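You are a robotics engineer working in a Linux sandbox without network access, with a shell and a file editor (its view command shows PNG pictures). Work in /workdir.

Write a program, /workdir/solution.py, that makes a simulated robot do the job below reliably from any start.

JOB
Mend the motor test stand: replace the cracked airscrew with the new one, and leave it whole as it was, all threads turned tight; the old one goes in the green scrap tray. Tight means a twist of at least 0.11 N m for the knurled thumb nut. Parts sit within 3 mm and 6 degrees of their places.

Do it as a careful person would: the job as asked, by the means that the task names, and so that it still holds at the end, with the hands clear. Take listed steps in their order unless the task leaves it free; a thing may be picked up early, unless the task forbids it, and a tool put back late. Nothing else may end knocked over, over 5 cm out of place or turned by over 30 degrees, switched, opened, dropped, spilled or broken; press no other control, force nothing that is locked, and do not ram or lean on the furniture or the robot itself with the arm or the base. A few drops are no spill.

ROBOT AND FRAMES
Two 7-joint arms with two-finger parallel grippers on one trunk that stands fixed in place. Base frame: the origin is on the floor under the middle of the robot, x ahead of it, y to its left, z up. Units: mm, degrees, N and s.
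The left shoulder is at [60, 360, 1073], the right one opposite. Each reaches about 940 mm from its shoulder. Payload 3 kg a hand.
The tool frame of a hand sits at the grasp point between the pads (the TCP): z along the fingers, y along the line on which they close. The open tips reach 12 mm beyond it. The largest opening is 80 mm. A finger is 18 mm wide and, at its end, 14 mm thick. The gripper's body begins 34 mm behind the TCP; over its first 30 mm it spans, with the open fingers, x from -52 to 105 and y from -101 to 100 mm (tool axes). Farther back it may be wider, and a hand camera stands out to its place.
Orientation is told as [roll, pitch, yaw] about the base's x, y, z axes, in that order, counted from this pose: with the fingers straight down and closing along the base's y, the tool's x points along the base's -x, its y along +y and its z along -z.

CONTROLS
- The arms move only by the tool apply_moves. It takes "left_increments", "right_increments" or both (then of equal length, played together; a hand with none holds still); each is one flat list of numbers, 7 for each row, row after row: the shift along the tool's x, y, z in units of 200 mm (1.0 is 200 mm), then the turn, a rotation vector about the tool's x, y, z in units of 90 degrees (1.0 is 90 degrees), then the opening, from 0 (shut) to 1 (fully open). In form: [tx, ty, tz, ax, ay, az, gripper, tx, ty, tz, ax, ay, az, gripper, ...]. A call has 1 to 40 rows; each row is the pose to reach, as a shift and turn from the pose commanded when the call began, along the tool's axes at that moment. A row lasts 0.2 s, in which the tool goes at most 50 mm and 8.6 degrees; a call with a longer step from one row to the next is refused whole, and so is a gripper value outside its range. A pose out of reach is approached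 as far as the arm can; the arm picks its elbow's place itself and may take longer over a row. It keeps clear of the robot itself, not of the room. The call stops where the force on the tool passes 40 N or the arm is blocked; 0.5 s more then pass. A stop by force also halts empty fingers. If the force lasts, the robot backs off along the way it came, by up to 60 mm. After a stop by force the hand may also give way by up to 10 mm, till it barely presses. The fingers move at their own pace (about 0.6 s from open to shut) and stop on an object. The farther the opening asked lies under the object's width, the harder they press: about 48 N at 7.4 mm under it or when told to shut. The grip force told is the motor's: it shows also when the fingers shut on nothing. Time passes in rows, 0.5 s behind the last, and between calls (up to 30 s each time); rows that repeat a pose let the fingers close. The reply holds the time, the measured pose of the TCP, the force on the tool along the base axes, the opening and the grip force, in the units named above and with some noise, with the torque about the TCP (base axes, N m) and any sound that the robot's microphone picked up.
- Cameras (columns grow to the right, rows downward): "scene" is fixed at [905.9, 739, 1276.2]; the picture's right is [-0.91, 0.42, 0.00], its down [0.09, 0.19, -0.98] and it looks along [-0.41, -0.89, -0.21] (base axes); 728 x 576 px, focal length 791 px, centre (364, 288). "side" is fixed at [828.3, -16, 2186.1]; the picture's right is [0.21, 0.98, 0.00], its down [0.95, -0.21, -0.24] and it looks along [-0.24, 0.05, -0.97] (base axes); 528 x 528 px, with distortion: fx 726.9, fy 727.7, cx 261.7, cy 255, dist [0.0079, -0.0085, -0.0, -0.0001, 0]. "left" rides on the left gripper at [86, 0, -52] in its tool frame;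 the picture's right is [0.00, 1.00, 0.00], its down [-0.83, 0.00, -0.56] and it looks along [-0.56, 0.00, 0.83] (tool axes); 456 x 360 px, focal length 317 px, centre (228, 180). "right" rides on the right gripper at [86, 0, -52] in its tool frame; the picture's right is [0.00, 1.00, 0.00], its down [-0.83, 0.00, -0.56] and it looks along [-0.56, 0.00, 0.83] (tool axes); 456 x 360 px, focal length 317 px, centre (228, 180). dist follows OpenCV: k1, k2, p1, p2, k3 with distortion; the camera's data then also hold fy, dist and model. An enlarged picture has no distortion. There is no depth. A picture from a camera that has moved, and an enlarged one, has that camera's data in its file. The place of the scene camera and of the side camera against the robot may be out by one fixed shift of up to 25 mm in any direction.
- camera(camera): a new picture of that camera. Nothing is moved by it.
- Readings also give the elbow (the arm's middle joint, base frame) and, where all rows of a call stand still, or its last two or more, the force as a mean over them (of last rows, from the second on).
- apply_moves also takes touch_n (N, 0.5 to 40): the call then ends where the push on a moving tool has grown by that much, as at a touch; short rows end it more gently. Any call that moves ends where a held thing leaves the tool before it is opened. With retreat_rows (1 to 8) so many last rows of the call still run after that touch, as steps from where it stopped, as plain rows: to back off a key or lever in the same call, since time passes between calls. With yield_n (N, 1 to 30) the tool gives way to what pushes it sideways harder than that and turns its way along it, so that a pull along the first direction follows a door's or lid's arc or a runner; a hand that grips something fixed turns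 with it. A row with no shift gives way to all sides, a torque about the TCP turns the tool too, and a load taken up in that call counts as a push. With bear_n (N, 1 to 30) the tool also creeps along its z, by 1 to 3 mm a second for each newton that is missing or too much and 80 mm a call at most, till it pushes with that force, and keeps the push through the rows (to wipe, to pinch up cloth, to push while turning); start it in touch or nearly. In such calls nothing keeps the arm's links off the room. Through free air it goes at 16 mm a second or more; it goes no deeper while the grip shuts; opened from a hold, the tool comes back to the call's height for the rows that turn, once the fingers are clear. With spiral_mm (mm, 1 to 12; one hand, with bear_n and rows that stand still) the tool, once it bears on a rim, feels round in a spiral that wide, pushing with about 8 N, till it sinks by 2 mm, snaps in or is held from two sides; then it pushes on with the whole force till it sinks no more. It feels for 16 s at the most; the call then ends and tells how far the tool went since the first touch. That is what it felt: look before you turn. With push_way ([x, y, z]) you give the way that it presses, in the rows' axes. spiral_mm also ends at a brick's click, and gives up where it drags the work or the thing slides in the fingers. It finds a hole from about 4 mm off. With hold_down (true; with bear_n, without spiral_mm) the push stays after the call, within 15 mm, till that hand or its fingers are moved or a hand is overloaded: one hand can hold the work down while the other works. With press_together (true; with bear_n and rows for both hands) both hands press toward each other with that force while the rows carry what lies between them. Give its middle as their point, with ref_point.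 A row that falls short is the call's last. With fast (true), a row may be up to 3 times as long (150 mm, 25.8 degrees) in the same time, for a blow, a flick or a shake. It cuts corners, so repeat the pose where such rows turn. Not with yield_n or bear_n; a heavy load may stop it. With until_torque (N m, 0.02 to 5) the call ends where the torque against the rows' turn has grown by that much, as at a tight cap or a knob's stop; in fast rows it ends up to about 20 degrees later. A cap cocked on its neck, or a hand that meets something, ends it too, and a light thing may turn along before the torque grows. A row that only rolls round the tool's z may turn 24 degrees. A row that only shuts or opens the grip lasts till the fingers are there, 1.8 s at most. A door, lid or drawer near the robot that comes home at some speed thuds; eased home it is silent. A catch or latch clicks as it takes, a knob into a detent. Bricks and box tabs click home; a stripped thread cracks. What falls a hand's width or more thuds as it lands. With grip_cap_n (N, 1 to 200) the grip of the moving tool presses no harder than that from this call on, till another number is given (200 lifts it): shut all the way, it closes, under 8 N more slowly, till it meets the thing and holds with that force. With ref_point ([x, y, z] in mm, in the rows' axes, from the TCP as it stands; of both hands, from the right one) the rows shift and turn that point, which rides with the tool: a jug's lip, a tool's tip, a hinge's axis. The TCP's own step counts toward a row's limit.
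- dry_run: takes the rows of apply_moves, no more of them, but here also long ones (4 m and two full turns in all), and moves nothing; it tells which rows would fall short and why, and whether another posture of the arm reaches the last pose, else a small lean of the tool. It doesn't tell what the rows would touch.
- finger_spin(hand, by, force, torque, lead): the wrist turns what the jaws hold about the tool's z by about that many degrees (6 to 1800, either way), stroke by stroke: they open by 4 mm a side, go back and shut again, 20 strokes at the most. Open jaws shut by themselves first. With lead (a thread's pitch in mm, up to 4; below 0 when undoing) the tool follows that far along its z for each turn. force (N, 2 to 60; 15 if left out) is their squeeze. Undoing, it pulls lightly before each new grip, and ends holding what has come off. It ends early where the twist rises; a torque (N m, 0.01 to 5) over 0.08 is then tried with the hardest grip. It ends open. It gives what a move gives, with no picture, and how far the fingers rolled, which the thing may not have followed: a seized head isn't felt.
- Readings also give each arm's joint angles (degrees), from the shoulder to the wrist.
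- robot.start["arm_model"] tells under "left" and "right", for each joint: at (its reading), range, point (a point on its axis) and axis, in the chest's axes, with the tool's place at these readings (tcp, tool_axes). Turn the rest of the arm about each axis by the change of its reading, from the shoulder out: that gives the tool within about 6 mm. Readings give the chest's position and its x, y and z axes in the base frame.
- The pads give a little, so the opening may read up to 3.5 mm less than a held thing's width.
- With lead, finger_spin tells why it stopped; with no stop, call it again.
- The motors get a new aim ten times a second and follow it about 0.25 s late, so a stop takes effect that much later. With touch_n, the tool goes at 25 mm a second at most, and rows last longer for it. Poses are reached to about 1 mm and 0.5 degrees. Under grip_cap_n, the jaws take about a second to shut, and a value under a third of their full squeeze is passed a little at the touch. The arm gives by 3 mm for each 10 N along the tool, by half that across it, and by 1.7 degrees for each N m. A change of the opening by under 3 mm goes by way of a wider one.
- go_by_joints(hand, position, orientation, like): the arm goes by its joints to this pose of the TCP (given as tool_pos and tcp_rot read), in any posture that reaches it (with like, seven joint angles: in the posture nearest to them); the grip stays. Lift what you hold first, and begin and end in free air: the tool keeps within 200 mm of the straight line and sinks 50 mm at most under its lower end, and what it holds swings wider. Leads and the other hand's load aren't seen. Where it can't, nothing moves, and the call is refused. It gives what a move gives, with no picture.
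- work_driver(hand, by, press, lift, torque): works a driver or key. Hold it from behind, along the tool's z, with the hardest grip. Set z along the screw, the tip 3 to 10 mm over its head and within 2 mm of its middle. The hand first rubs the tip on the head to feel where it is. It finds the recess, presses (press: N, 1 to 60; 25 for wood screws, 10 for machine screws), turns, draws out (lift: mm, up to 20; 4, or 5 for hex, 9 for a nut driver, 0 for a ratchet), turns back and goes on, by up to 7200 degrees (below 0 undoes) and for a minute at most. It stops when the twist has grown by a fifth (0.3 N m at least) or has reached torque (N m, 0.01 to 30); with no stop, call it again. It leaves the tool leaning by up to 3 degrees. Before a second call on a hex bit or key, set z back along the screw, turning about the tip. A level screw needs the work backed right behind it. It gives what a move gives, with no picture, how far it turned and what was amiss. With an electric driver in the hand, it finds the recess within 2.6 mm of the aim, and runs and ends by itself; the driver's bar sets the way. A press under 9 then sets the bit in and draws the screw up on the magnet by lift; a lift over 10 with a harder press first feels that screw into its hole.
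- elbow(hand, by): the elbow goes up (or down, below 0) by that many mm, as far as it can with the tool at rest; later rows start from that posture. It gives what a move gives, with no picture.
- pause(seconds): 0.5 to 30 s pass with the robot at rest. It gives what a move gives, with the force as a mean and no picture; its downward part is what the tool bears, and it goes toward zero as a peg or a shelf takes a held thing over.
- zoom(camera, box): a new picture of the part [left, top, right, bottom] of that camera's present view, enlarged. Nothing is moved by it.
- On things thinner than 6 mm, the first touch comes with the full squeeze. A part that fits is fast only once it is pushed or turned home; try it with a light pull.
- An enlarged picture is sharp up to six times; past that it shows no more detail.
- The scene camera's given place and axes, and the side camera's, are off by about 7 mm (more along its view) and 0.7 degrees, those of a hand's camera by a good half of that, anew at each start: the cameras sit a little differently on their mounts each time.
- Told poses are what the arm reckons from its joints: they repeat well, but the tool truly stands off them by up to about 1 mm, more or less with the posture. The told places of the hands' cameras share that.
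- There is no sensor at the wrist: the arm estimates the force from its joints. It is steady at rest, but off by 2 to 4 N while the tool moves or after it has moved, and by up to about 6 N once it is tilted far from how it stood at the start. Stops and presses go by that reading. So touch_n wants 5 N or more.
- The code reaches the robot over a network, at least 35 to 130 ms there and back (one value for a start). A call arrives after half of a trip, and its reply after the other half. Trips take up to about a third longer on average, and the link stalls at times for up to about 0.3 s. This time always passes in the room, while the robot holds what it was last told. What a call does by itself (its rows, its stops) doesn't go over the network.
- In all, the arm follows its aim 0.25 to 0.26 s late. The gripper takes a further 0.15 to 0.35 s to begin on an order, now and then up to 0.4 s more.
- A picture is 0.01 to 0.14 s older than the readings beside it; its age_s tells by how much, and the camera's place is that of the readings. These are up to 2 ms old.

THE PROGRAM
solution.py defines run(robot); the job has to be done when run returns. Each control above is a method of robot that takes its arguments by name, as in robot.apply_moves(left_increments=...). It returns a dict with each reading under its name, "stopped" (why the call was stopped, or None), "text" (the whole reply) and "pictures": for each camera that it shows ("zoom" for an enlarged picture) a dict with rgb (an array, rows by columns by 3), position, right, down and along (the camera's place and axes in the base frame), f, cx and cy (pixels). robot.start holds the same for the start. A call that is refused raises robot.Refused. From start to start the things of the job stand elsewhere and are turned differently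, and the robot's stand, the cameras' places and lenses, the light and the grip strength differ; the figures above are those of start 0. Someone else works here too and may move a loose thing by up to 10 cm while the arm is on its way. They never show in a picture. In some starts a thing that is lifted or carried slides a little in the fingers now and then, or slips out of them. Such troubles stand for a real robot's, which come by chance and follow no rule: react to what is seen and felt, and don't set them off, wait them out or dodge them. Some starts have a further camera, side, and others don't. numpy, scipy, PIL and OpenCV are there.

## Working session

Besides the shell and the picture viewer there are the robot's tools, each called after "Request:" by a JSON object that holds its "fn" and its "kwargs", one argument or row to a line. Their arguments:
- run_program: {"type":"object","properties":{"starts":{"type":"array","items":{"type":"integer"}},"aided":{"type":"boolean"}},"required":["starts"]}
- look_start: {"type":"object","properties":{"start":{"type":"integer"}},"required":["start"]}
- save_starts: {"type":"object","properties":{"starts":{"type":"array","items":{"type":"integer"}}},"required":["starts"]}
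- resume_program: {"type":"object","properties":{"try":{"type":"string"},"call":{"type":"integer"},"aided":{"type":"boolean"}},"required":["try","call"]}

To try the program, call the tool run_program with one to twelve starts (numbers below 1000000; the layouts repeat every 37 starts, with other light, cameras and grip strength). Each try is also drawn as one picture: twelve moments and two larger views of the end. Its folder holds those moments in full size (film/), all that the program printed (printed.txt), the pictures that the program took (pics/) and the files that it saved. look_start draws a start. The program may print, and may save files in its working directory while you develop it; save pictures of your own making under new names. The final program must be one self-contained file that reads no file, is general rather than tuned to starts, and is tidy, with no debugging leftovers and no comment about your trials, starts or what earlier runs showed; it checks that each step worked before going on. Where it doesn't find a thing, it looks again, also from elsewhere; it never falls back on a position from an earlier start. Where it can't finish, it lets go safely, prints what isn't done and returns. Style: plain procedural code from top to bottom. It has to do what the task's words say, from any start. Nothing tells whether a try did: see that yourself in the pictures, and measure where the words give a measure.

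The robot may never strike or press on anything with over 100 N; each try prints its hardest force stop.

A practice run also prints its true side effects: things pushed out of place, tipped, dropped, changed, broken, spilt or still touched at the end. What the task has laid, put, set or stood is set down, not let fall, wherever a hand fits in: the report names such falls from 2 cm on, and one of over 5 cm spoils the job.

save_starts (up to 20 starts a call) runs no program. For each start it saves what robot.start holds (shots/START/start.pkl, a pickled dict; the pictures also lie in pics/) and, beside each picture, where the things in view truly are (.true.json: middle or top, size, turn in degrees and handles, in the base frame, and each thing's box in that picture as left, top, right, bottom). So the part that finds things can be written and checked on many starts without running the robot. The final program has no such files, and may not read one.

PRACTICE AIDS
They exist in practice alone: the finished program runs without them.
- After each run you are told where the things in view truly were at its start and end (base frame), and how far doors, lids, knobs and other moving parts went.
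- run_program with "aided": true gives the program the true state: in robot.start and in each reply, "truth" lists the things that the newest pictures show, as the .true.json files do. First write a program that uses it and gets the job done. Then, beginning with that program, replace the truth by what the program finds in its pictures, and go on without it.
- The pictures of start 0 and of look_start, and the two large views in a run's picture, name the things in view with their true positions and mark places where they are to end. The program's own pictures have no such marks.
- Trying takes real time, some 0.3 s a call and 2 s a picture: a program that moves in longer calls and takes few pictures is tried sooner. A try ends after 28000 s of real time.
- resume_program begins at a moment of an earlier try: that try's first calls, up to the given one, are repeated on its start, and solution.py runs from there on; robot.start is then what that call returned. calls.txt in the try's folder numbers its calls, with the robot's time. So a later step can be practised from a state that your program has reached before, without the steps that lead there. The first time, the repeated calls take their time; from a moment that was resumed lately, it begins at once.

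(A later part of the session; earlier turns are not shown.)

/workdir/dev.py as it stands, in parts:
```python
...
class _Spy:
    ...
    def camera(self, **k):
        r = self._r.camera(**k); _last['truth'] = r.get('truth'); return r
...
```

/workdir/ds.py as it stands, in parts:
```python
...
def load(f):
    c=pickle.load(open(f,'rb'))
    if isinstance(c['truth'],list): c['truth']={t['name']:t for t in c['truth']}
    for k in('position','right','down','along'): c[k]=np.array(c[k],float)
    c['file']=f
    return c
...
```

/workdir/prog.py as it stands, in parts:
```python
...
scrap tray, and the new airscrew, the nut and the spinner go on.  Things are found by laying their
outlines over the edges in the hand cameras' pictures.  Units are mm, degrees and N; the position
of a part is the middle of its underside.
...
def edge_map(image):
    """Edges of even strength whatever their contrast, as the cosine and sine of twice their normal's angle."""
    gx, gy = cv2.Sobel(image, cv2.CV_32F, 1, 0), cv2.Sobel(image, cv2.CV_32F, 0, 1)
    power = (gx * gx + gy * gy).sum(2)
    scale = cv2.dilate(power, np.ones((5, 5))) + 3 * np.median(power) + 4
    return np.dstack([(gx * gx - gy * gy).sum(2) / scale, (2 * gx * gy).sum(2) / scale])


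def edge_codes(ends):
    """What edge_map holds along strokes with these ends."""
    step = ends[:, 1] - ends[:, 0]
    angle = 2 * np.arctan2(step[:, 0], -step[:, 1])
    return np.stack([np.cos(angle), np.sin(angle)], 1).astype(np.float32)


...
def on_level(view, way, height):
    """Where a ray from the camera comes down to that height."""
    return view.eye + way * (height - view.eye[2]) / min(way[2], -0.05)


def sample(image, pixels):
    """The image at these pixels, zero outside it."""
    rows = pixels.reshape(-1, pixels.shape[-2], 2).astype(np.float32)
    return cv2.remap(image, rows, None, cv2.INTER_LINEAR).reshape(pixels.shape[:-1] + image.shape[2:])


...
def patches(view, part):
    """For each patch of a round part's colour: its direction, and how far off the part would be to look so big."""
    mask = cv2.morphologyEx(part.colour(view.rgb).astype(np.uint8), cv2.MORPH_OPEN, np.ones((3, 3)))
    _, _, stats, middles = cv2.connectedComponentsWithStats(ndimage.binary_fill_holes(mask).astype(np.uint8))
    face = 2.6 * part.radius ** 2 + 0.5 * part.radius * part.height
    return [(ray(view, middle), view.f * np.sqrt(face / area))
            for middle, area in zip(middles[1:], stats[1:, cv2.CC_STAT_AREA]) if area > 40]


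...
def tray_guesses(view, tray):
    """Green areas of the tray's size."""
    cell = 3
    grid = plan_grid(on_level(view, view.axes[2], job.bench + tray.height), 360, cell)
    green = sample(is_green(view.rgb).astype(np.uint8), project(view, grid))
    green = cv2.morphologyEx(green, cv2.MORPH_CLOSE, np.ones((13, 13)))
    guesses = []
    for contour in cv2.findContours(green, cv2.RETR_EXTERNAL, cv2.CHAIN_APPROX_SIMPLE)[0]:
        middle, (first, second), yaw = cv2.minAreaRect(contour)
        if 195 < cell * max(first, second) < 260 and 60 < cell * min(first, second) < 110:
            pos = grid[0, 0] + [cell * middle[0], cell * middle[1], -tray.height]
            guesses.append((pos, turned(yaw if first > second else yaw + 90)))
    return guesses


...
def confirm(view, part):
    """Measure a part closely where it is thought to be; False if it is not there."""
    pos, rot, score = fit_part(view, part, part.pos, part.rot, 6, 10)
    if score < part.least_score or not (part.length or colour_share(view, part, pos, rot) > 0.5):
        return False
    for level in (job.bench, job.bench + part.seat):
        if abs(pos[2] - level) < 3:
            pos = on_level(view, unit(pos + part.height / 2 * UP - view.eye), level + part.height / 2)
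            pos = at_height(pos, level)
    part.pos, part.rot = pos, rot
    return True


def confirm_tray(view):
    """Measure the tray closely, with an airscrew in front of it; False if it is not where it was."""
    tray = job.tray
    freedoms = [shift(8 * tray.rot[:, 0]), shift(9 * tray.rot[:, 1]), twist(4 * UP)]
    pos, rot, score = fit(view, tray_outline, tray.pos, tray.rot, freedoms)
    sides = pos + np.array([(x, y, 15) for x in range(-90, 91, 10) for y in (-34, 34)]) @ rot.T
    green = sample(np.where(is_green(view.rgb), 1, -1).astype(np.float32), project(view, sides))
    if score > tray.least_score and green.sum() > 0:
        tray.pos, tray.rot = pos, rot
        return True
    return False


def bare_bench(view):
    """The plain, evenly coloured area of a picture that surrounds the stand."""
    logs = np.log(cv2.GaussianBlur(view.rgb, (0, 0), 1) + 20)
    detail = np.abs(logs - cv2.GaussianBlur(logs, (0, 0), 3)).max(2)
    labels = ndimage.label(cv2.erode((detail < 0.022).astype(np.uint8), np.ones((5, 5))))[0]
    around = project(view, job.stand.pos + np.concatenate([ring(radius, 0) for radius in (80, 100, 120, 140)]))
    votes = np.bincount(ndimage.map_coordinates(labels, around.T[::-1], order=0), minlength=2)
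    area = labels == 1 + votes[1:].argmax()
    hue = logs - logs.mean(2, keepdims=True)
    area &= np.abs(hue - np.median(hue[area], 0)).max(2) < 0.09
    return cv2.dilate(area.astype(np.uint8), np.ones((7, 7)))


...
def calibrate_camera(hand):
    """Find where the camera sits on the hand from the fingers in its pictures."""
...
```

```bash
cd /workdir; python3 - <<'E'
import pickle,numpy as np
np.set_printoptions(suppress=True,precision=2,linewidth=200)
s=pickle.load(open('shots/0/start.pkl','rb'))
m=s['arm_model']
for h in ('left','right'):
    print(h, type(m[h]), list(m[h].keys()) if isinstance(m[h],dict) else '')
    js=m[h]['joints'] if isinstance(m[h],dict) and 'joints' in m[h] else m[h]
    for j in js: print('  ',j)
out=pickle.load(open('runs/015_start0/dry.pkl','rb'))
for o in out:
    if not o[-1].startswith('every') and o[-2]<690 and o[5] in(-185,180,200): print(o[:5],int(o[5]),round(o[6]),o[-1][27:130].replace('\n',' '))
E
```

```text
left <class 'dict'> ['at', 'range', 'point', 'axis', 'slides', 'tcp', 'tool_axes']
   at
   range
   point
   axis
   slides
   tcp
   tool_axes
right <class 'dict'> ['at', 'range', 'point', 'axis', 'slides', 'tcp', 'tool_axes']
   at
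   range
   point
   axis
   slides
   tcp
   tool_axes
('left', 610, 205, 885, 40) -185 389  row 12, 13 (row 12: joint 7 at its end (1 is at the shoulder); short by 1.0 mm and 15.0 degrees; anoth
('left', 610, 205, 885, -22) -185 611  row 12, 13 (row 12: joint 2, 7 at its end (1 is at the shoulder); short by 2.0 mm and 24.0 degrees; an
('left', 710, 55, 885, 40) -185 536  row 12, 13 (row 12: joint 7 at its end (1 is at the shoulder); short by 4.0 mm and 33.0 degrees; anoth
('left', 760, 105, 885, 40) -185 559  row 12, 13 (row 12: joint 7 at its end (1 is at the shoulder); short by 3.0 mm and 30.0 degrees; anoth
('right', 610, 205, 992, 68) 180 597 : row 12 (row 12: the arm would meet the other arm; short by 49.0 mm and 311.0 degrees; another posture
('right', 610, 205, 992, 68) 200 569 : row 11, 12, 13 (row 11: joint 7 at its end (1 is at the shoulder); short by 6.0 mm and 38.0 degrees; 
('right', 610, 205, 885, 40) 180 635 : row 12, 13 (row 12: the arm is stretched; short by 44.0 mm and 263.0 degrees; another posture of the 
('right', 610, 205, 885, 40) 200 610 : row 11, 12, 13 (row 11: joint 7 at its end (1 is at the shoulder); short by 10.0 mm and 60.0 degrees;
('right', 710, 55, 992, 68) 180 558 : row 12 (row 12: the arm is stretched; short by 34.0 mm and 245.0 degrees; another posture of the arm 
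('right', 710, 55, 885, 40) 180 600 : row 12, 13 (row 12: joint 7 at its end (1 is at the shoulder); short by 7.0 mm and 51.0 degrees; anot
('right', 710, 55, 885, 40) 200 584 : row 11, 12, 13 (row 11: joint 7 at its end (1 is at the shoulder); short by 6.0 mm and 44.0 degrees; 
('right', 760, 105, 992, 68) 180 628 : row 12 (row 12: the arm is stretched; short by 44.0 mm and 288.0 degrees; another posture of the arm 
('right', 760, 105, 992, 68) 200 616 : row 11 (row 11: the arm is stretched; short by 40.0 mm and 254.0 degrees; another posture of the arm 
('right', 760, 105, 885, 40) 180 669 : row 12 (row 12: the arm is stretched; short by 45.0 mm and 292.0 degrees; another posture of the arm 
('right', 760, 105, 885, 40) 200 652 : row 11, 12, 13 (row 11: the arm is stretched; short by 39.0 mm and 241.0 degrees; another posture of 
```

```bash
cd /workdir; python3 - <<'E'
import pickle,numpy as np
np.set_printoptions(suppress=True,precision=2,linewidth=200)
s=pickle.load(open('shots/0/start.pkl','rb'))
m=s['arm_model']
for h in ('left','right'):
    for k,v in m[h].items(): print(h,k,np.array(v).tolist())
E
```

```text
left at [3.31, 4.94, 4.31, 82.04, -0.33, 93.01, 7.57]
left range [[-164.0, 164.0], [-99.0, 99.0], [-164.0, 164.0], [6.0, 174.0], [-164.0, 164.0], [-33.0, 179.0], [-209.0, 119.0]]
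left point [[60.0, 360.0, 0.0], [60.0, 360.0, 0.0], [87.1, 358.4, 314.8], [168.6, 347.5, 307.8], [544.4, 298.0, 410.5], [544.4, 298.0, 410.5], [631.7, 286.3, 303.5]]
left axis [[0.0, 0.0, -1.0], [0.0577, 0.9983, 0.0], [-0.0859, 0.005, -0.9963], [0.1324, 0.9912, -0.0065], [-0.9898, 0.1319, -0.053], [0.1321, 0.9912, -0.0007], [-0.0004, 0.0008, 1.0]]
left slides [False, False, False, False, False, False, False]
left tcp [631.7, 286.2, 203.5]
left tool_axes [[-1.0, 0.0004, -0.0004], [0.0004, 1.0, -0.0008], [0.0004, -0.0008, -1.0]]
right at [14.93, 3.54, 5.11, 92.46, -0.31, 84.01, 20.06]
right range [[-164.0, 164.0], [-99.0, 99.0], [-164.0, 164.0], [6.0, 174.0], [-164.0, 164.0], [-33.0, 179.0], [-209.0, 119.0]]
right point [[60.0, -360.0, 0.0], [60.0, -360.0, 0.0], [78.8, -355.0, 315.4], [156.2, -326.7, 310.3], [523.2, -193.2, 352.3], [523.2, -193.2, 352.3], [605.8, -163.0, 245.4]]
right axis [[0.0, 0.0, 1.0], [-0.2577, 0.9662, 0.0], [0.0596, 0.0159, 0.9981], [-0.3425, 0.9395, 0.0055], [0.9342, 0.3412, -0.1042], [-0.343, 0.9393, 0.0001], [0.0001, 0.0001, -1.0]]
right slides [False, False, False, False, False, False, False]
right tcp [605.9, -163.0, 145.4]
right tool_axes [[-1.0, 0.0, -0.0001], [0.0, 1.0, 0.0001], [0.0001, 0.0001, -1.0]]
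```

```bash
cd /workdir; mkdir -p parts; cat > parts/a_head.py <<'E'
"""Mend the motor test stand: change the cracked airscrew for the new one.

The spinner and the thumb nut come off and are stood on the bench, the old airscrew goes into the
scrap tray, and the new airscrew, the nut and the spinner go on.  Things are found by laying their
outlines over the edges in the hand cameras' pictures.  Units are mm, degrees and N.  The position
of a part is a point on its bore where the fingers hold it, and its own z runs along that bore.
"""
import itertools
from types import SimpleNamespace

import cv2
import numpy as np
from scipy import ndimage
from scipy.spatial.transform import Rotation

UP = np.array([0.0, 0.0, 1.0])

# The robot
HANDS = ('left', 'right')
SIDE = {'left': 1, 'right': -1}
MID_YAW = {'left': -65, 'right': 65}    # the wrist turns YAW_RANGE either way from here
YAW_RANGE = 145
REACH = 705                             # shoulder to wrist, a little short of a straight arm
CAMERA_PLACE = np.array([86.0, 0.0, -52.0])
CAMERA_AXES = np.array([[0, 1, 0], [-0.8271, 0, -0.5621], [-0.5621, 0, 0.8271]])
HAND_FRONT = np.array([(x, y, -34) for x in (-32, 0, 32) for y in range(-100, 101, 20)]
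                      + [(x, y, -34) for x in (-52, 55, 80, 105) for y in (-20, 20)], float)
FINGER_ENDS = np.array([(x, y, 12) for x in (-9, 9) for y in (-32, -17, 17, 32)], float)

# The parts: profiles as (radius, height), the edge of one blade, and heights over the bench
SPINNER = [(14.1, -12), (14.05, 2), (13.35, 6), (12.4, 10), (10.8, 14), (8.7, 18), (6.4, 21), (3.9, 23.5), (0.3, 25)]
NUT = [(9.85, -6.5), (9.85, 6.5)]
BLADE = [(10, 5.7, -1.6), (15, 6.3, -1.7), (21, 9.5, -2.7), (28, 11.9, -3.5), (38, 10.9, -3.7), (50, 7.5, -2.8),
         (65, 3.4, -1.4), (80, 1.2, -0.7), (88.5, 0, 1.2), (85.6, -6.5, 2), (81.3, -10.5, 2.2), (76, -12.6, 2.3),
         (65, -13.2, 2.8), (50, -12.6, 3.7), (35, -10.9, 4), (22, -9.1, 3.3), (11, -6.8, 1.6)]
TRAY_RIM = np.array([(107.5, 37.5, 25), (-107.5, 37.5, 25), (-107.5, -37.5, 25), (107.5, -37.5, 25), (107.5, 37.5, 25)])
TRAY_FLOOR, AIRSCREW_SEAT, NUT_SEAT, SPINNER_SEAT = 4, 103.5, 116.5, 123
SHAFT_TOP, NUT_TOP, SPINNER_TOP = 119, 123, 148
THREAD_PITCH = 1.0
TIGHT = 0.2                             # N m, with a margin over the 0.11 that is asked for

job = SimpleNamespace()


class Failed(Exception):
    """A step cannot be finished."""


class Slipped(Exception):
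    """The held part has left the fingers."""


# ---------------------------------------------------------------- geometry and outlines

def turned(yaw, pitch=0, roll=0):
    return Rotation.from_euler('xyz', np.stack(np.broadcast_arrays(roll, pitch, yaw), -1), degrees=True).as_matrix()


def tool_rotation(yaw, pitch=0, roll=0):
    return turned(yaw, pitch, roll) * [-1, 1, -1]


def yaw_of(rot):
    """The heading at right angles to the y axis, which stays level however far a thing is pitched."""
    return np.degrees(np.arctan2(-rot[0, 1], rot[1, 1]))


def tilt_of(rot, yaw):
    """How far the z axis leans from the vertical toward that heading."""
    return np.degrees(np.arctan2(rot[0, 2] * np.cos(np.radians(yaw)) + rot[1, 2] * np.sin(np.radians(yaw)), rot[2, 2]))


def is_lying(rot):
    return abs(rot[2, 2]) < 0.7


def rest_height(part, rot):
    return part.radius if is_lying(rot) else part.below


def nearest(angle, to, period):
    """The angle, shifted by whole periods to lie nearest to another."""
    return (angle - to + period / 2) % period - period / 2 + to


def unit(vector):
    return vector / np.linalg.norm(vector)


def apart(a, b):
    """Level distance between two points."""
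    return np.linalg.norm((a - b)[..., :2], axis=-1)


def at_height(pos, height):
    return np.array([pos[0], pos[1], height])


def stand_point(height):
    return job.stand.pos + height * UP


def on_shaft(pos):
    return apart(pos, job.stand.pos) < 6 and pos[2] > job.bench + AIRSCREW_SEAT - 6


def plan_grid(middle, half, cell):
    steps = np.arange(-half, half + cell / 2, cell)
    return middle + np.stack([*np.meshgrid(steps, steps), np.zeros((len(steps), len(steps)))], -1)


def ring(radius, height, count=48):
    angle = np.linspace(0, 2 * np.pi, count + 1)
    return np.stack([radius * np.cos(angle), radius * np.sin(angle), np.full(count + 1, height)], 1)


def strokes(points, length):
    """A polyline cut into pieces of about that length."""
    points = np.asarray(points, float)
    way = np.append(0, np.cumsum(np.linalg.norm(np.diff(points, axis=0), axis=1)))
    marks = np.linspace(0, way[-1], max(2, int(way[-1] / length) + 1))
    cuts = np.stack([np.interp(marks, way, column) for column in points.T], 1)
    return np.stack([cuts[:-1], cuts[1:]], 1)


def silhouette(profile, eye):
    """The contour of a convex turned body as seen from eye."""
    cloud = np.concatenate([ring(radius, height) for radius, height in profile])
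    local = (cloud - eye) @ np.linalg.svd((cloud.mean(0) - eye)[None])[2].T
    hull = cv2.convexHull((1000 * local[:, 1:] / local[:, :1]).astype(np.float32), returnPoints=False)[:, 0]
    return strokes(cloud[np.append(hull, hull[0])], 1)


def spinner_outline(eye):
    return silhouette(SPINNER, eye)


def nut_outline(eye):
    face = np.copysign(6.5, eye[2])
    return np.concatenate([silhouette(NUT, eye), strokes(ring(9.85, face), 1), strokes(ring(3.1, face), 0.5)])


def airscrew_outline(eye):
    blade, face = strokes(BLADE, 3), np.copysign(5.5, eye[2])
    return np.concatenate([blade, blade * [-1, -1, 1], strokes(ring(9, face), 2), strokes(ring(3.2, face), 1.5)])


def stand_outline(eye):
    """The spinner with the airscrew's blades under it."""
    blade = strokes(BLADE, 3)[2:-2] + (AIRSCREW_SEAT - SPINNER_SEAT) * UP
    return np.concatenate([silhouette(SPINNER, eye), blade, blade * [-1, -1, 1]])


def tray_outline(eye):
    return np.concatenate([strokes(TRAY_RIM, 6), strokes(TRAY_RIM - np.sign(TRAY_RIM) * [3.5, 3.5, 0], 6)])


def finger_outline(opening):
    """The edges of both fingers that face the hand's camera, in the tool frame."""
    edges = [[(9, 0.5, 10.4), (9, 14.3, 10.4)], [(9, 9.2, 10), (9, 9.2, -5)], [(9, 14.3, 10), (9, 14.3, -5)],
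             [(9, 0, -4.9), (9, 8, -4.9)], [(9, 8.5, -5), (1, 8.5, -5)], [(9, 15.5, -5), (9, 18.3, -9.5)]]
    finger = np.concatenate([strokes(edge, 1) for edge in edges]) + [0, opening / 2, 0]
    return np.concatenate([finger, finger * [1, -1, 1]])


E
cat > parts/b_vision.py <<'E'
# ---------------------------------------------------------------- pictures

def edge_map(image):
    """Edges of even strength whatever their contrast, as the cosine and sine of twice their normal's angle."""
    gx, gy = cv2.Sobel(image, cv2.CV_32F, 1, 0), cv2.Sobel(image, cv2.CV_32F, 0, 1)
    power = (gx * gx + gy * gy).sum(2)
    scale = cv2.dilate(power, np.ones((5, 5))) + 3 * np.median(power) + 4
    return np.dstack([(gx * gx - gy * gy).sum(2) / scale, (2 * gx * gy).sum(2) / scale])


def edge_codes(ends):
    """What edge_map holds along strokes with these ends."""
    step = ends[:, 1] - ends[:, 0]
    angle = 2 * np.arctan2(step[:, 0], -step[:, 1])
    return np.stack([np.cos(angle), np.sin(angle)], 1).astype(np.float32)


def take_view(hand):
    if not job.arms[hand].calibrated:
        calibrate_camera(hand)
    picture = job.robot.camera(camera=hand)['pictures'][hand]
    pos, rot = pose(hand)
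    rgb = cv2.GaussianBlur(np.asarray(picture['rgb'], np.float32), (0, 0), 1)
    return SimpleNamespace(rgb=rgb, edges=edge_map(rgb), eye=pos + rot @ job.arms[hand].camera, axes=CAMERA_AXES @ rot.T,
                           f=picture['f'], centre=np.array([picture['cx'], picture['cy']]) - 0.5)


def project(view, points):
    local = (points - view.eye) @ view.axes.T
    return view.centre + view.f * local[..., :2] / np.maximum(local[..., 2:], 1)


def ray(view, pixel):
    return unit(np.append((np.asarray(pixel) - view.centre) / view.f, 1) @ view.axes)


def on_level(view, way, height):
    """Where a ray from the camera comes down to that height."""
    return view.eye + way * (height - view.eye[2]) / min(way[2], -0.05)


def sample(image, pixels):
    """The image at these pixels, zero outside it."""
    rows = pixels.reshape(-1, pixels.shape[-2], 2).astype(np.float32)
    return cv2.remap(image, rows, None, cv2.INTER_LINEAR).reshape(pixels.shape[:-1] + image.shape[2:])


def shift(way):
    return np.append(way, [0, 0, 0])


def twist(way):
    return np.append([0, 0, 0], way)


def displaced(pos, rot, motion):
    return pos + motion[:3], Rotation.from_rotvec(np.radians(motion[3:])).as_matrix() @ rot


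def trace(view, outline, pos, rot, freedoms):
    """An outline's pixels, the edges to expect there and their flow with each freedom; None if it is out of view."""
    lines = outline((view.eye - pos) @ rot)
    ends = project(view, pos + lines @ rot.T)
    inside = ((ends > 0) & (ends < view.rgb.shape[1::-1])).all((1, 2))
    if inside.mean() < 0.45:
        return None
    middles = lines[inside].mean(1)
    pixels = project(view, pos + middles @ rot.T)
    nudged = [displaced(pos, rot, motion / 10) for motion in freedoms]
    flows = np.array([10 * (project(view, p + middles @ r.T) - pixels) for p, r in nudged], np.float32)
    return SimpleNamespace(edges=view.edges, pixels=pixels.astype(np.float32), codes=edge_codes(ends[inside]), flows=flows)


def fit(views, outline, pos, rot, freedoms):
    """Move an outline within its freedoms onto the pictures' edges, coarse to fine: position, rotation, score."""
    freedoms, step = np.array(freedoms, float), 2.0
    while True:
        traces = [line for view in views if (line := trace(view, outline, pos, rot, freedoms))]
        if not traces:
            return pos, rot, 0.0
        spans = np.max([np.sqrt((line.flows ** 2).sum(2).mean(1)) for line in traces], 0)
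        while np.prod(2 * np.ceil(spans / step) + 1) > 12000:
            step *= 1.25
        counts = np.ceil(spans / step - 0.2).clip(1).astype(int)
        grid = np.array(list(itertools.product(*[np.linspace(-1, 1, 2 * n + 1) for n in counts])), np.float32)
        scores = 0
        for line in traces:
            edges = line.edges if step < 1.5 else cv2.GaussianBlur(line.edges, (0, 0), step / 2)
            found = sample(edges, line.pixels + np.tensordot(grid, line.flows, 1))
            scores += found.reshape(len(grid), -1) @ line.codes.ravel() / len(line.codes) / len(traces)
        pos, rot = displaced(pos, rot, grid[scores.argmax()] @ freedoms)
        if step < 0.3:
            return pos, rot, float(scores.max())
        freedoms *= np.minimum(0.7, 1.5 / counts)[:, None]
        step /= 2


def fit_part(views, part, pos, rot, across, deep, tip=0):
    """Fit a part, free by so much across the bench, along the last line of sight, and to tip unless it stands."""
    freedoms = [shift([across, 0, 0]), shift([0, across, 0])]
    if part is not job.tray:
        freedoms.append(shift(deep * unit(pos - views[-1].eye)))
    if part.length or is_lying(rot):
        freedoms.append(twist(UP * (max(5, across) if part.length else 25)))
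        if tip and part is not job.tray:
            freedoms.append(twist(tip * rot[:, 1]))
    return fit(views, part.outline, pos, rot, freedoms)


def is_red(rgb):
    red, green, blue = np.moveaxis(rgb, -1, 0)
    return (red > 1.45 * np.maximum(green, blue) + 4) & (np.abs(green - blue) < 0.22 * red)


def is_brass(rgb):
    tint = np.median((rgb + 1) / (rgb.mean(2, keepdims=True) + 1), (0, 1))
    red, green, blue = np.moveaxis(rgb / tint, -1, 0)
    return (blue < 0.72 * green - 1) & (green > 0.68 * red) & (green < 1.05 * red)


def is_green(rgb):
    red, green, blue = np.moveaxis(rgb, -1, 0)
    return (green > 1.4 * red + 2) & (green > 1.1 * blue)


def has_colour(view, part, pos, rot):
    """Does most of what a round part would cover in the picture have that part's colour?"""
    if part.length:
        return True
    pixels = project(view, pos + part.outline((view.eye - pos) @ rot)[:, 0] @ rot.T)
    middle = pixels.mean(0)
    inner = np.stack([middle + share * (pixels - middle) for share in (0.4, 0.6, 0.8)])
    return sample(part.colour(view.rgb).astype(np.float32), inner).mean() > 0.45


def patches(view, part):
    """For each patch of a round part's colour: its direction, and how far off the part would be to look so big."""
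    mask = cv2.morphologyEx(part.colour(view.rgb).astype(np.uint8), cv2.MORPH_OPEN, np.ones((3, 3)))
    _, _, stats, middles = cv2.connectedComponentsWithStats(ndimage.binary_fill_holes(mask).astype(np.uint8))
    face = 2.6 * part.radius ** 2 + 0.5 * part.radius * (part.below + part.above)
    return [(ray(view, middle), view.f * np.sqrt(face / area))
            for middle, area in zip(middles[1:], stats[1:, cv2.CC_STAT_AREA]) if area > 40]


def round_guesses(view, part):
    """Where a nut or spinner may be: on the shaft, or standing or lying behind a patch of its colour."""
    guesses = [(stand_point(part.seat + 3), np.eye(3))]
    attitudes = [np.eye(3)] + [turned(yaw, part.tilts[1]) for yaw in range(0, part.period, 45)]
    for way, distance in patches(view, part):
        middle = on_level(view, way, job.bench + part.radius)
        if 0.6 < distance / np.linalg.norm(middle - view.eye) < 1.8 and apart(middle, job.stand.pos) < 400:
            guesses += [(middle - (part.above - part.below) / 4 * rot[:, 2], rot) for rot in attitudes]
    return guesses


def airscrew_guesses(view, part):
    """Where an airscrew may be: on the shaft, or at the best matches of its outline laid flat, either way up."""
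    cell, half = 1.5, 62
    grid = plan_grid(on_level(view, view.axes[2], job.bench + 12), 300, cell)
    pixels = project(view, grid)
    seen = cv2.erode(sample(np.ones(view.rgb.shape[:2], np.float32), pixels), np.ones((5, 5))) > 0.99
    edges = cv2.GaussianBlur(edge_map(sample(view.rgb, pixels)) * seen[..., None], (0, 0), 1.3).astype(np.float32)
    edges = cv2.copyMakeBorder(edges, half, half, half, half, cv2.BORDER_CONSTANT)
    attitudes = [turned(yaw, tilt) for tilt in part.tilts for yaw in range(0, 180, 3)]
    best, which = np.zeros(grid.shape[:2], np.float32), np.zeros(grid.shape[:2], int)
    for index, rot in enumerate(attitudes):
        ends = (airscrew_outline(UP) @ rot.T)[..., :2] / cell + half
        columns, rows = ends.mean(1).round().astype(int).T
        pattern = np.zeros((2 * half + 1, 2 * half + 1, 2), np.float32)
        pattern[rows, columns] = edge_codes(ends)
        match = cv2.matchTemplate(edges, pattern, cv2.TM_CCORR)
        which[match > best] = index
        best = np.maximum(best, match)
    guesses = [(stand_point(part.seat + 3), turned(job.blade_yaw + yaw)) for yaw in range(0, 180, 10)]
    for _ in range(8):
        row, column = np.unravel_index(best.argmax(), best.shape)
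        rot = attitudes[which[row, column]]
        guesses += [(grid[row, column], rot), (grid[row, column], rot @ turned(0, 180))]
        cv2.circle(best, (int(column), int(row)), 12, 0, -1)
    return guesses


def tray_guesses(view, tray):
    """Green areas of the tray's size."""
    cell = 3
    grid = plan_grid(on_level(view, view.axes[2], job.bench + tray.above), 360, cell)
    green = sample(is_green(view.rgb).astype(np.uint8), project(view, grid))
    green = cv2.morphologyEx(green, cv2.MORPH_CLOSE, np.ones((13, 13)))
    guesses = []
    for contour in cv2.findContours(green, cv2.RETR_EXTERNAL, cv2.CHAIN_APPROX_SIMPLE)[0]:
        middle, (first, second), yaw = cv2.minAreaRect(contour)
        if 195 < cell * max(first, second) < 260 and 60 < cell * min(first, second) < 110:
            pos = grid[0, 0] + [cell * middle[0], cell * middle[1], -tray.above]
            guesses.append((pos, turned(yaw if first > second else yaw + 90)))
    return guesses


def note_pose(view, part, pos, rot):
    """Keep a fitted pose, set true where it all but lies flat, on the bench or on its seat."""
    yaw = yaw_of(rot)
    for tilt in part.tilts:
        if abs(nearest(tilt_of(rot, yaw) - tilt, 0, 360)) < 4:
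            rot = turned(yaw, tilt)
    for level in (job.bench + rest_height(part, rot), job.bench + part.seat):
        if abs(pos[2] - level) < 3:
            pos = on_level(view, unit(pos - view.eye), level)
    part.pos, part.rot, part.known = pos, rot, True


def spot(views, part):
    """Look for a part all over the last picture, check the likeliest poses in all of them, and note the best."""
    view, across = views[-1], 10 if part is job.tray else 6
    fits = [fit_part([view], part, pos, rot, across, 20) for pos, rot in part.guesses(view, part)]
    twins = [other.pos for other in job.things if other is not part and other.outline is part.outline and other.known]
    fits = [(pos, rot, score) for pos, rot, score in fits
            if all(np.linalg.norm(pos - twin) > 12 for twin in twins) and has_colour(view, part, pos, rot)]
    best = part.least_score
    for pos, rot, score in sorted(fits, key=lambda result: -result[2])[:6]:
        if len(views) > 1:
            pos, rot, score = fit_part(views, part, pos, rot, 3, 22, tip=14)
        score -= 0.08 * sum(np.linalg.norm(pos - decoy) < 12 for decoy in part.decoys)
        if score > best and pos[2] > job.bench + rest_height(part, rot) - 8:
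            best = score
            note_pose(view, part, pos, rot)
    return part.known


def confirm(view, part):
    """Measure a part closely where it is thought to be; False if it is not there."""
    pos, rot, score = fit_part([view], part, part.pos, part.rot, 6, 8)
    part.known = score > 0.28 and has_colour(view, part, pos, rot)
    if part.known:
        note_pose(view, part, pos, rot)
    return part.known


def confirm_tray(view):
    """Measure the tray closely, with an airscrew in front of it; False if it is not where it was."""
    tray = job.tray
    freedoms = [shift(8 * tray.rot[:, 0]), shift(9 * tray.rot[:, 1]), twist(4 * UP)]
    pos, rot, score = fit([view], tray_outline, tray.pos, tray.rot, freedoms)
    sides = pos + np.array([(x, y, 15) for x in range(-90, 91, 10) for y in (-34, 34)]) @ rot.T
    green = sample(np.where(is_green(view.rgb), 1, -1).astype(np.float32), project(view, sides))
    tray.known = score > tray.least_score and green.sum() > 0
    if tray.known:
        tray.pos, tray.rot = pos, rot
    return tray.known


def bare_bench(view):
    """The plain, evenly coloured area of a picture that surrounds the stand."""
    logs = np.log(cv2.GaussianBlur(view.rgb, (0, 0), 1) + 20)
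    detail = np.abs(logs - cv2.GaussianBlur(logs, (0, 0), 3)).max(2)
    labels = ndimage.label(cv2.erode((detail < 0.022).astype(np.uint8), np.ones((5, 5))))[0]
    around = project(view, job.stand.pos + np.concatenate([ring(radius, 0) for radius in (80, 100, 120, 140)]))
    votes = np.bincount(ndimage.map_coordinates(labels, around.T[::-1], order=0), minlength=2)
    area = labels == 1 + votes[1:].argmax()
    hue = logs - logs.mean(2, keepdims=True)
    area &= np.abs(hue - np.median(hue[area], 0)).max(2) < 0.09
    return cv2.dilate(area.astype(np.uint8), np.ones((7, 7)))


E
cat > parts/c_motion.py <<'E'
# ---------------------------------------------------------------- moving

def pose(hand):
    roll, pitch, yaw = job.reply[hand + '_tcp_rot']
    return np.array(job.reply[hand + '_tool_pos'], float), tool_rotation(yaw, pitch, roll)


def tcp(hand):
    return pose(hand)[0]


def wrist_yaw(hand):
    return nearest(job.reply[hand + '_tcp_rot'][2], MID_YAW[hand], 360)


def load_pose(hand):
    pos, rot = pose(hand)
    return pos + rot @ job.arms[hand].offset, rot @ job.arms[hand].hold


def note_load(hand, part_pos, part_rot):
    """Keep how the held part sits in the fingers."""
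    pos, rot = pose(hand)
    job.arms[hand].offset, job.arms[hand].hold = (part_pos - pos) @ rot, rot.T @ part_rot


def shoulder(hand):
    return np.array(job.robot.start['chest position']) + [60, 360 * SIDE[hand], 0]


def stretch(hand, pos, rot):
    """How far the wrist is from the shoulder with the tool at this pose."""
    axis = rot[..., 2]
    arm = pos - 207 * axis - shoulder(hand)
    along = (arm * axis).sum(-1)
    return np.hypot(np.linalg.norm(arm - along[..., None] * axis, axis=-1) - 88, along)


def in_reach(hand, pos, rot):
    """The position, drawn toward the shoulder as far as the arm needs."""
    points = pos + np.outer(np.arange(0, 400, 2), unit(at_height(shoulder(hand), pos[2]) - pos))
    return points[np.argmax(stretch(hand, points, rot) <= REACH)]


def clear_height(hand, pitch):
    """How high the TCP has to be for the hand and its load to pass over the stand."""
    arm, points, top = job.arms[hand], np.concatenate([HAND_FRONT, FINGER_ENDS]), SPINNER_TOP + 14
    if arm.held:
        load = arm.offset + arm.held.outline(500 * unit(np.ones(3)))[:, 0] @ arm.hold.T
        points, top = np.concatenate([points, load]), NUT_TOP + 9
    return job.bench + top - (points @ tool_rotation(0, pitch)[2]).min()


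def order(hand, control, /, **arguments):
    """Make one call to the robot; tell why it stopped, and raise Slipped if it lost what it held."""
    job.reply = getattr(job.robot, control)(**arguments)
    job.heard += job.reply['text']
    stop, arm = job.reply['stopped'] or '', job.arms[hand]
    if arm.held and 'left the tool' in stop:
        job.reply = job.robot.pause(seconds=0.5)
    if arm.held and job.reply[hand + '_opening'] < arm.gripped - 3:
        part, arm.held = arm.held, None
        part.pos = load_pose(hand)[0]
        set_fingers(hand, part.width + 10)
        raise Slipped(part.name)
    return stop


def send_rows(hand, motions, **options):
    rows = [float(value) for motion in motions for value in (*motion, job.arms[hand].opening / 80)]
    return order(hand, 'apply_moves', **{hand + '_increments': rows}, **options)


def stay(hand, **options):
    return send_rows(hand, np.zeros((4, 6)), **options)


def set_fingers(hand, opening, **options):
    if opening != job.arms[hand].opening:
        job.arms[hand].opening = opening
        stay(hand, **options)


def next_rows(hand, legs):
    """As many rows along these legs as one call takes, and the legs that are then left."""
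    arm, (start, rot), rows = job.arms[hand], pose(hand), []
    pos, angles = start, np.array([wrist_yaw(hand), job.reply[hand + '_tcp_rot'][1]])
    for index, (end, step, *attitude) in enumerate(legs):
        arm.yaw, arm.pitch = attitude or (arm.yaw, arm.pitch)
        swing = [arm.yaw, arm.pitch] - angles
        count = int(max(np.linalg.norm(end - pos) / step, np.linalg.norm(swing) / 7.5)) + 1
        for share in np.append(np.arange(1, count + 1), count) / count:
            point, tool = pos + share * (end - pos), tool_rotation(*angles + share * swing)
            if share < 1 and abs(swing[0]) > 20 and step > 10:
                point = in_reach(hand, point, tool)
            turn = Rotation.from_matrix(rot.T @ tool).as_rotvec(degrees=True)
            if len(rows) == 40 or np.linalg.norm(turn) > 165:
                return rows, legs[index:]
            rows.append(np.append((point - start) @ rot / 200, turn / 90))
        pos, angles = end, angles + swing
    return rows, []


def move(hand, *legs, **options):
    """Go along straight legs, each (end, mm a row) or (end, mm a row, yaw, pitch); tell why the arm stopped, if it did."""
    for _ in range(6):
        rows, legs = next_rows(hand, legs)
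        stop = send_rows(hand, rows, **options)
        if stop or not legs:
            break
    return stop


def go(hand, *legs, within=4):
    """Move through free air, and make sure of getting there."""
    end = legs[-1][0]
    for _ in range(3):
        stop = move(hand, *legs)
        if stop:
            raise Failed(f'the {hand} arm was stopped: {stop}')
        if np.linalg.norm(tcp(hand) - end) < within:
            return
        legs = legs[-1:]
    if np.linalg.norm(tcp(hand) - end) > 4:
        raise Failed(f'the {hand} arm does not get to {end.round()}')


def legs_over(hand, pos, yaw, pitch):
    """The way up and over the top of the stand to a pose above pos; none if the hand is about there."""
    arm, (start, rot) = job.arms[hand], pose(hand)
    if apart(pos, start) < 12 and abs(yaw - arm.yaw) < 10 and abs(pitch - arm.pitch) < 6:
        return []
    height = max(clear_height(hand, arm.pitch), clear_height(hand, pitch))
    legs = [(in_reach(hand, at_height(start, height), rot), 25)] if start[2] < height - 2 else []
    return legs + [(in_reach(hand, at_height(pos, max(pos[2], height)), tool_rotation(yaw, pitch)), 35, yaw, pitch)]


def rest(hand):
    place = np.array([430, 430 * SIDE[hand], clear_height(hand, 0) + 50])
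    go(hand, *legs_over(hand, place, 0, 0), (place, 25, 0, 0))
    job.arms[hand].resting = True


def make_way(hand):
    for other in HANDS:
        if other != hand and not job.arms[other].resting:
            rest(other)
    job.arms[hand].resting = False


def travel(hand, pos, yaw, pitch=0, within=4):
    """Go to a pose by way of the top of the stand, with the other hand out of the way."""
    make_way(hand)
    go(hand, *legs_over(hand, pos, yaw, pitch), (pos, 25, yaw, pitch), within=within)


def view_from_above(hand, target, yaw, height):
    """A picture with the target in its middle, as far as the arm reaches."""
    rot = tool_rotation(yaw)
    travel(hand, in_reach(hand, target + rot[:, 0] * (0.68 * (height + 52) - 86) + height * UP, rot), yaw)
    set_fingers(hand, 80)
    return take_view(hand)


E
```

```text
(no output)
```

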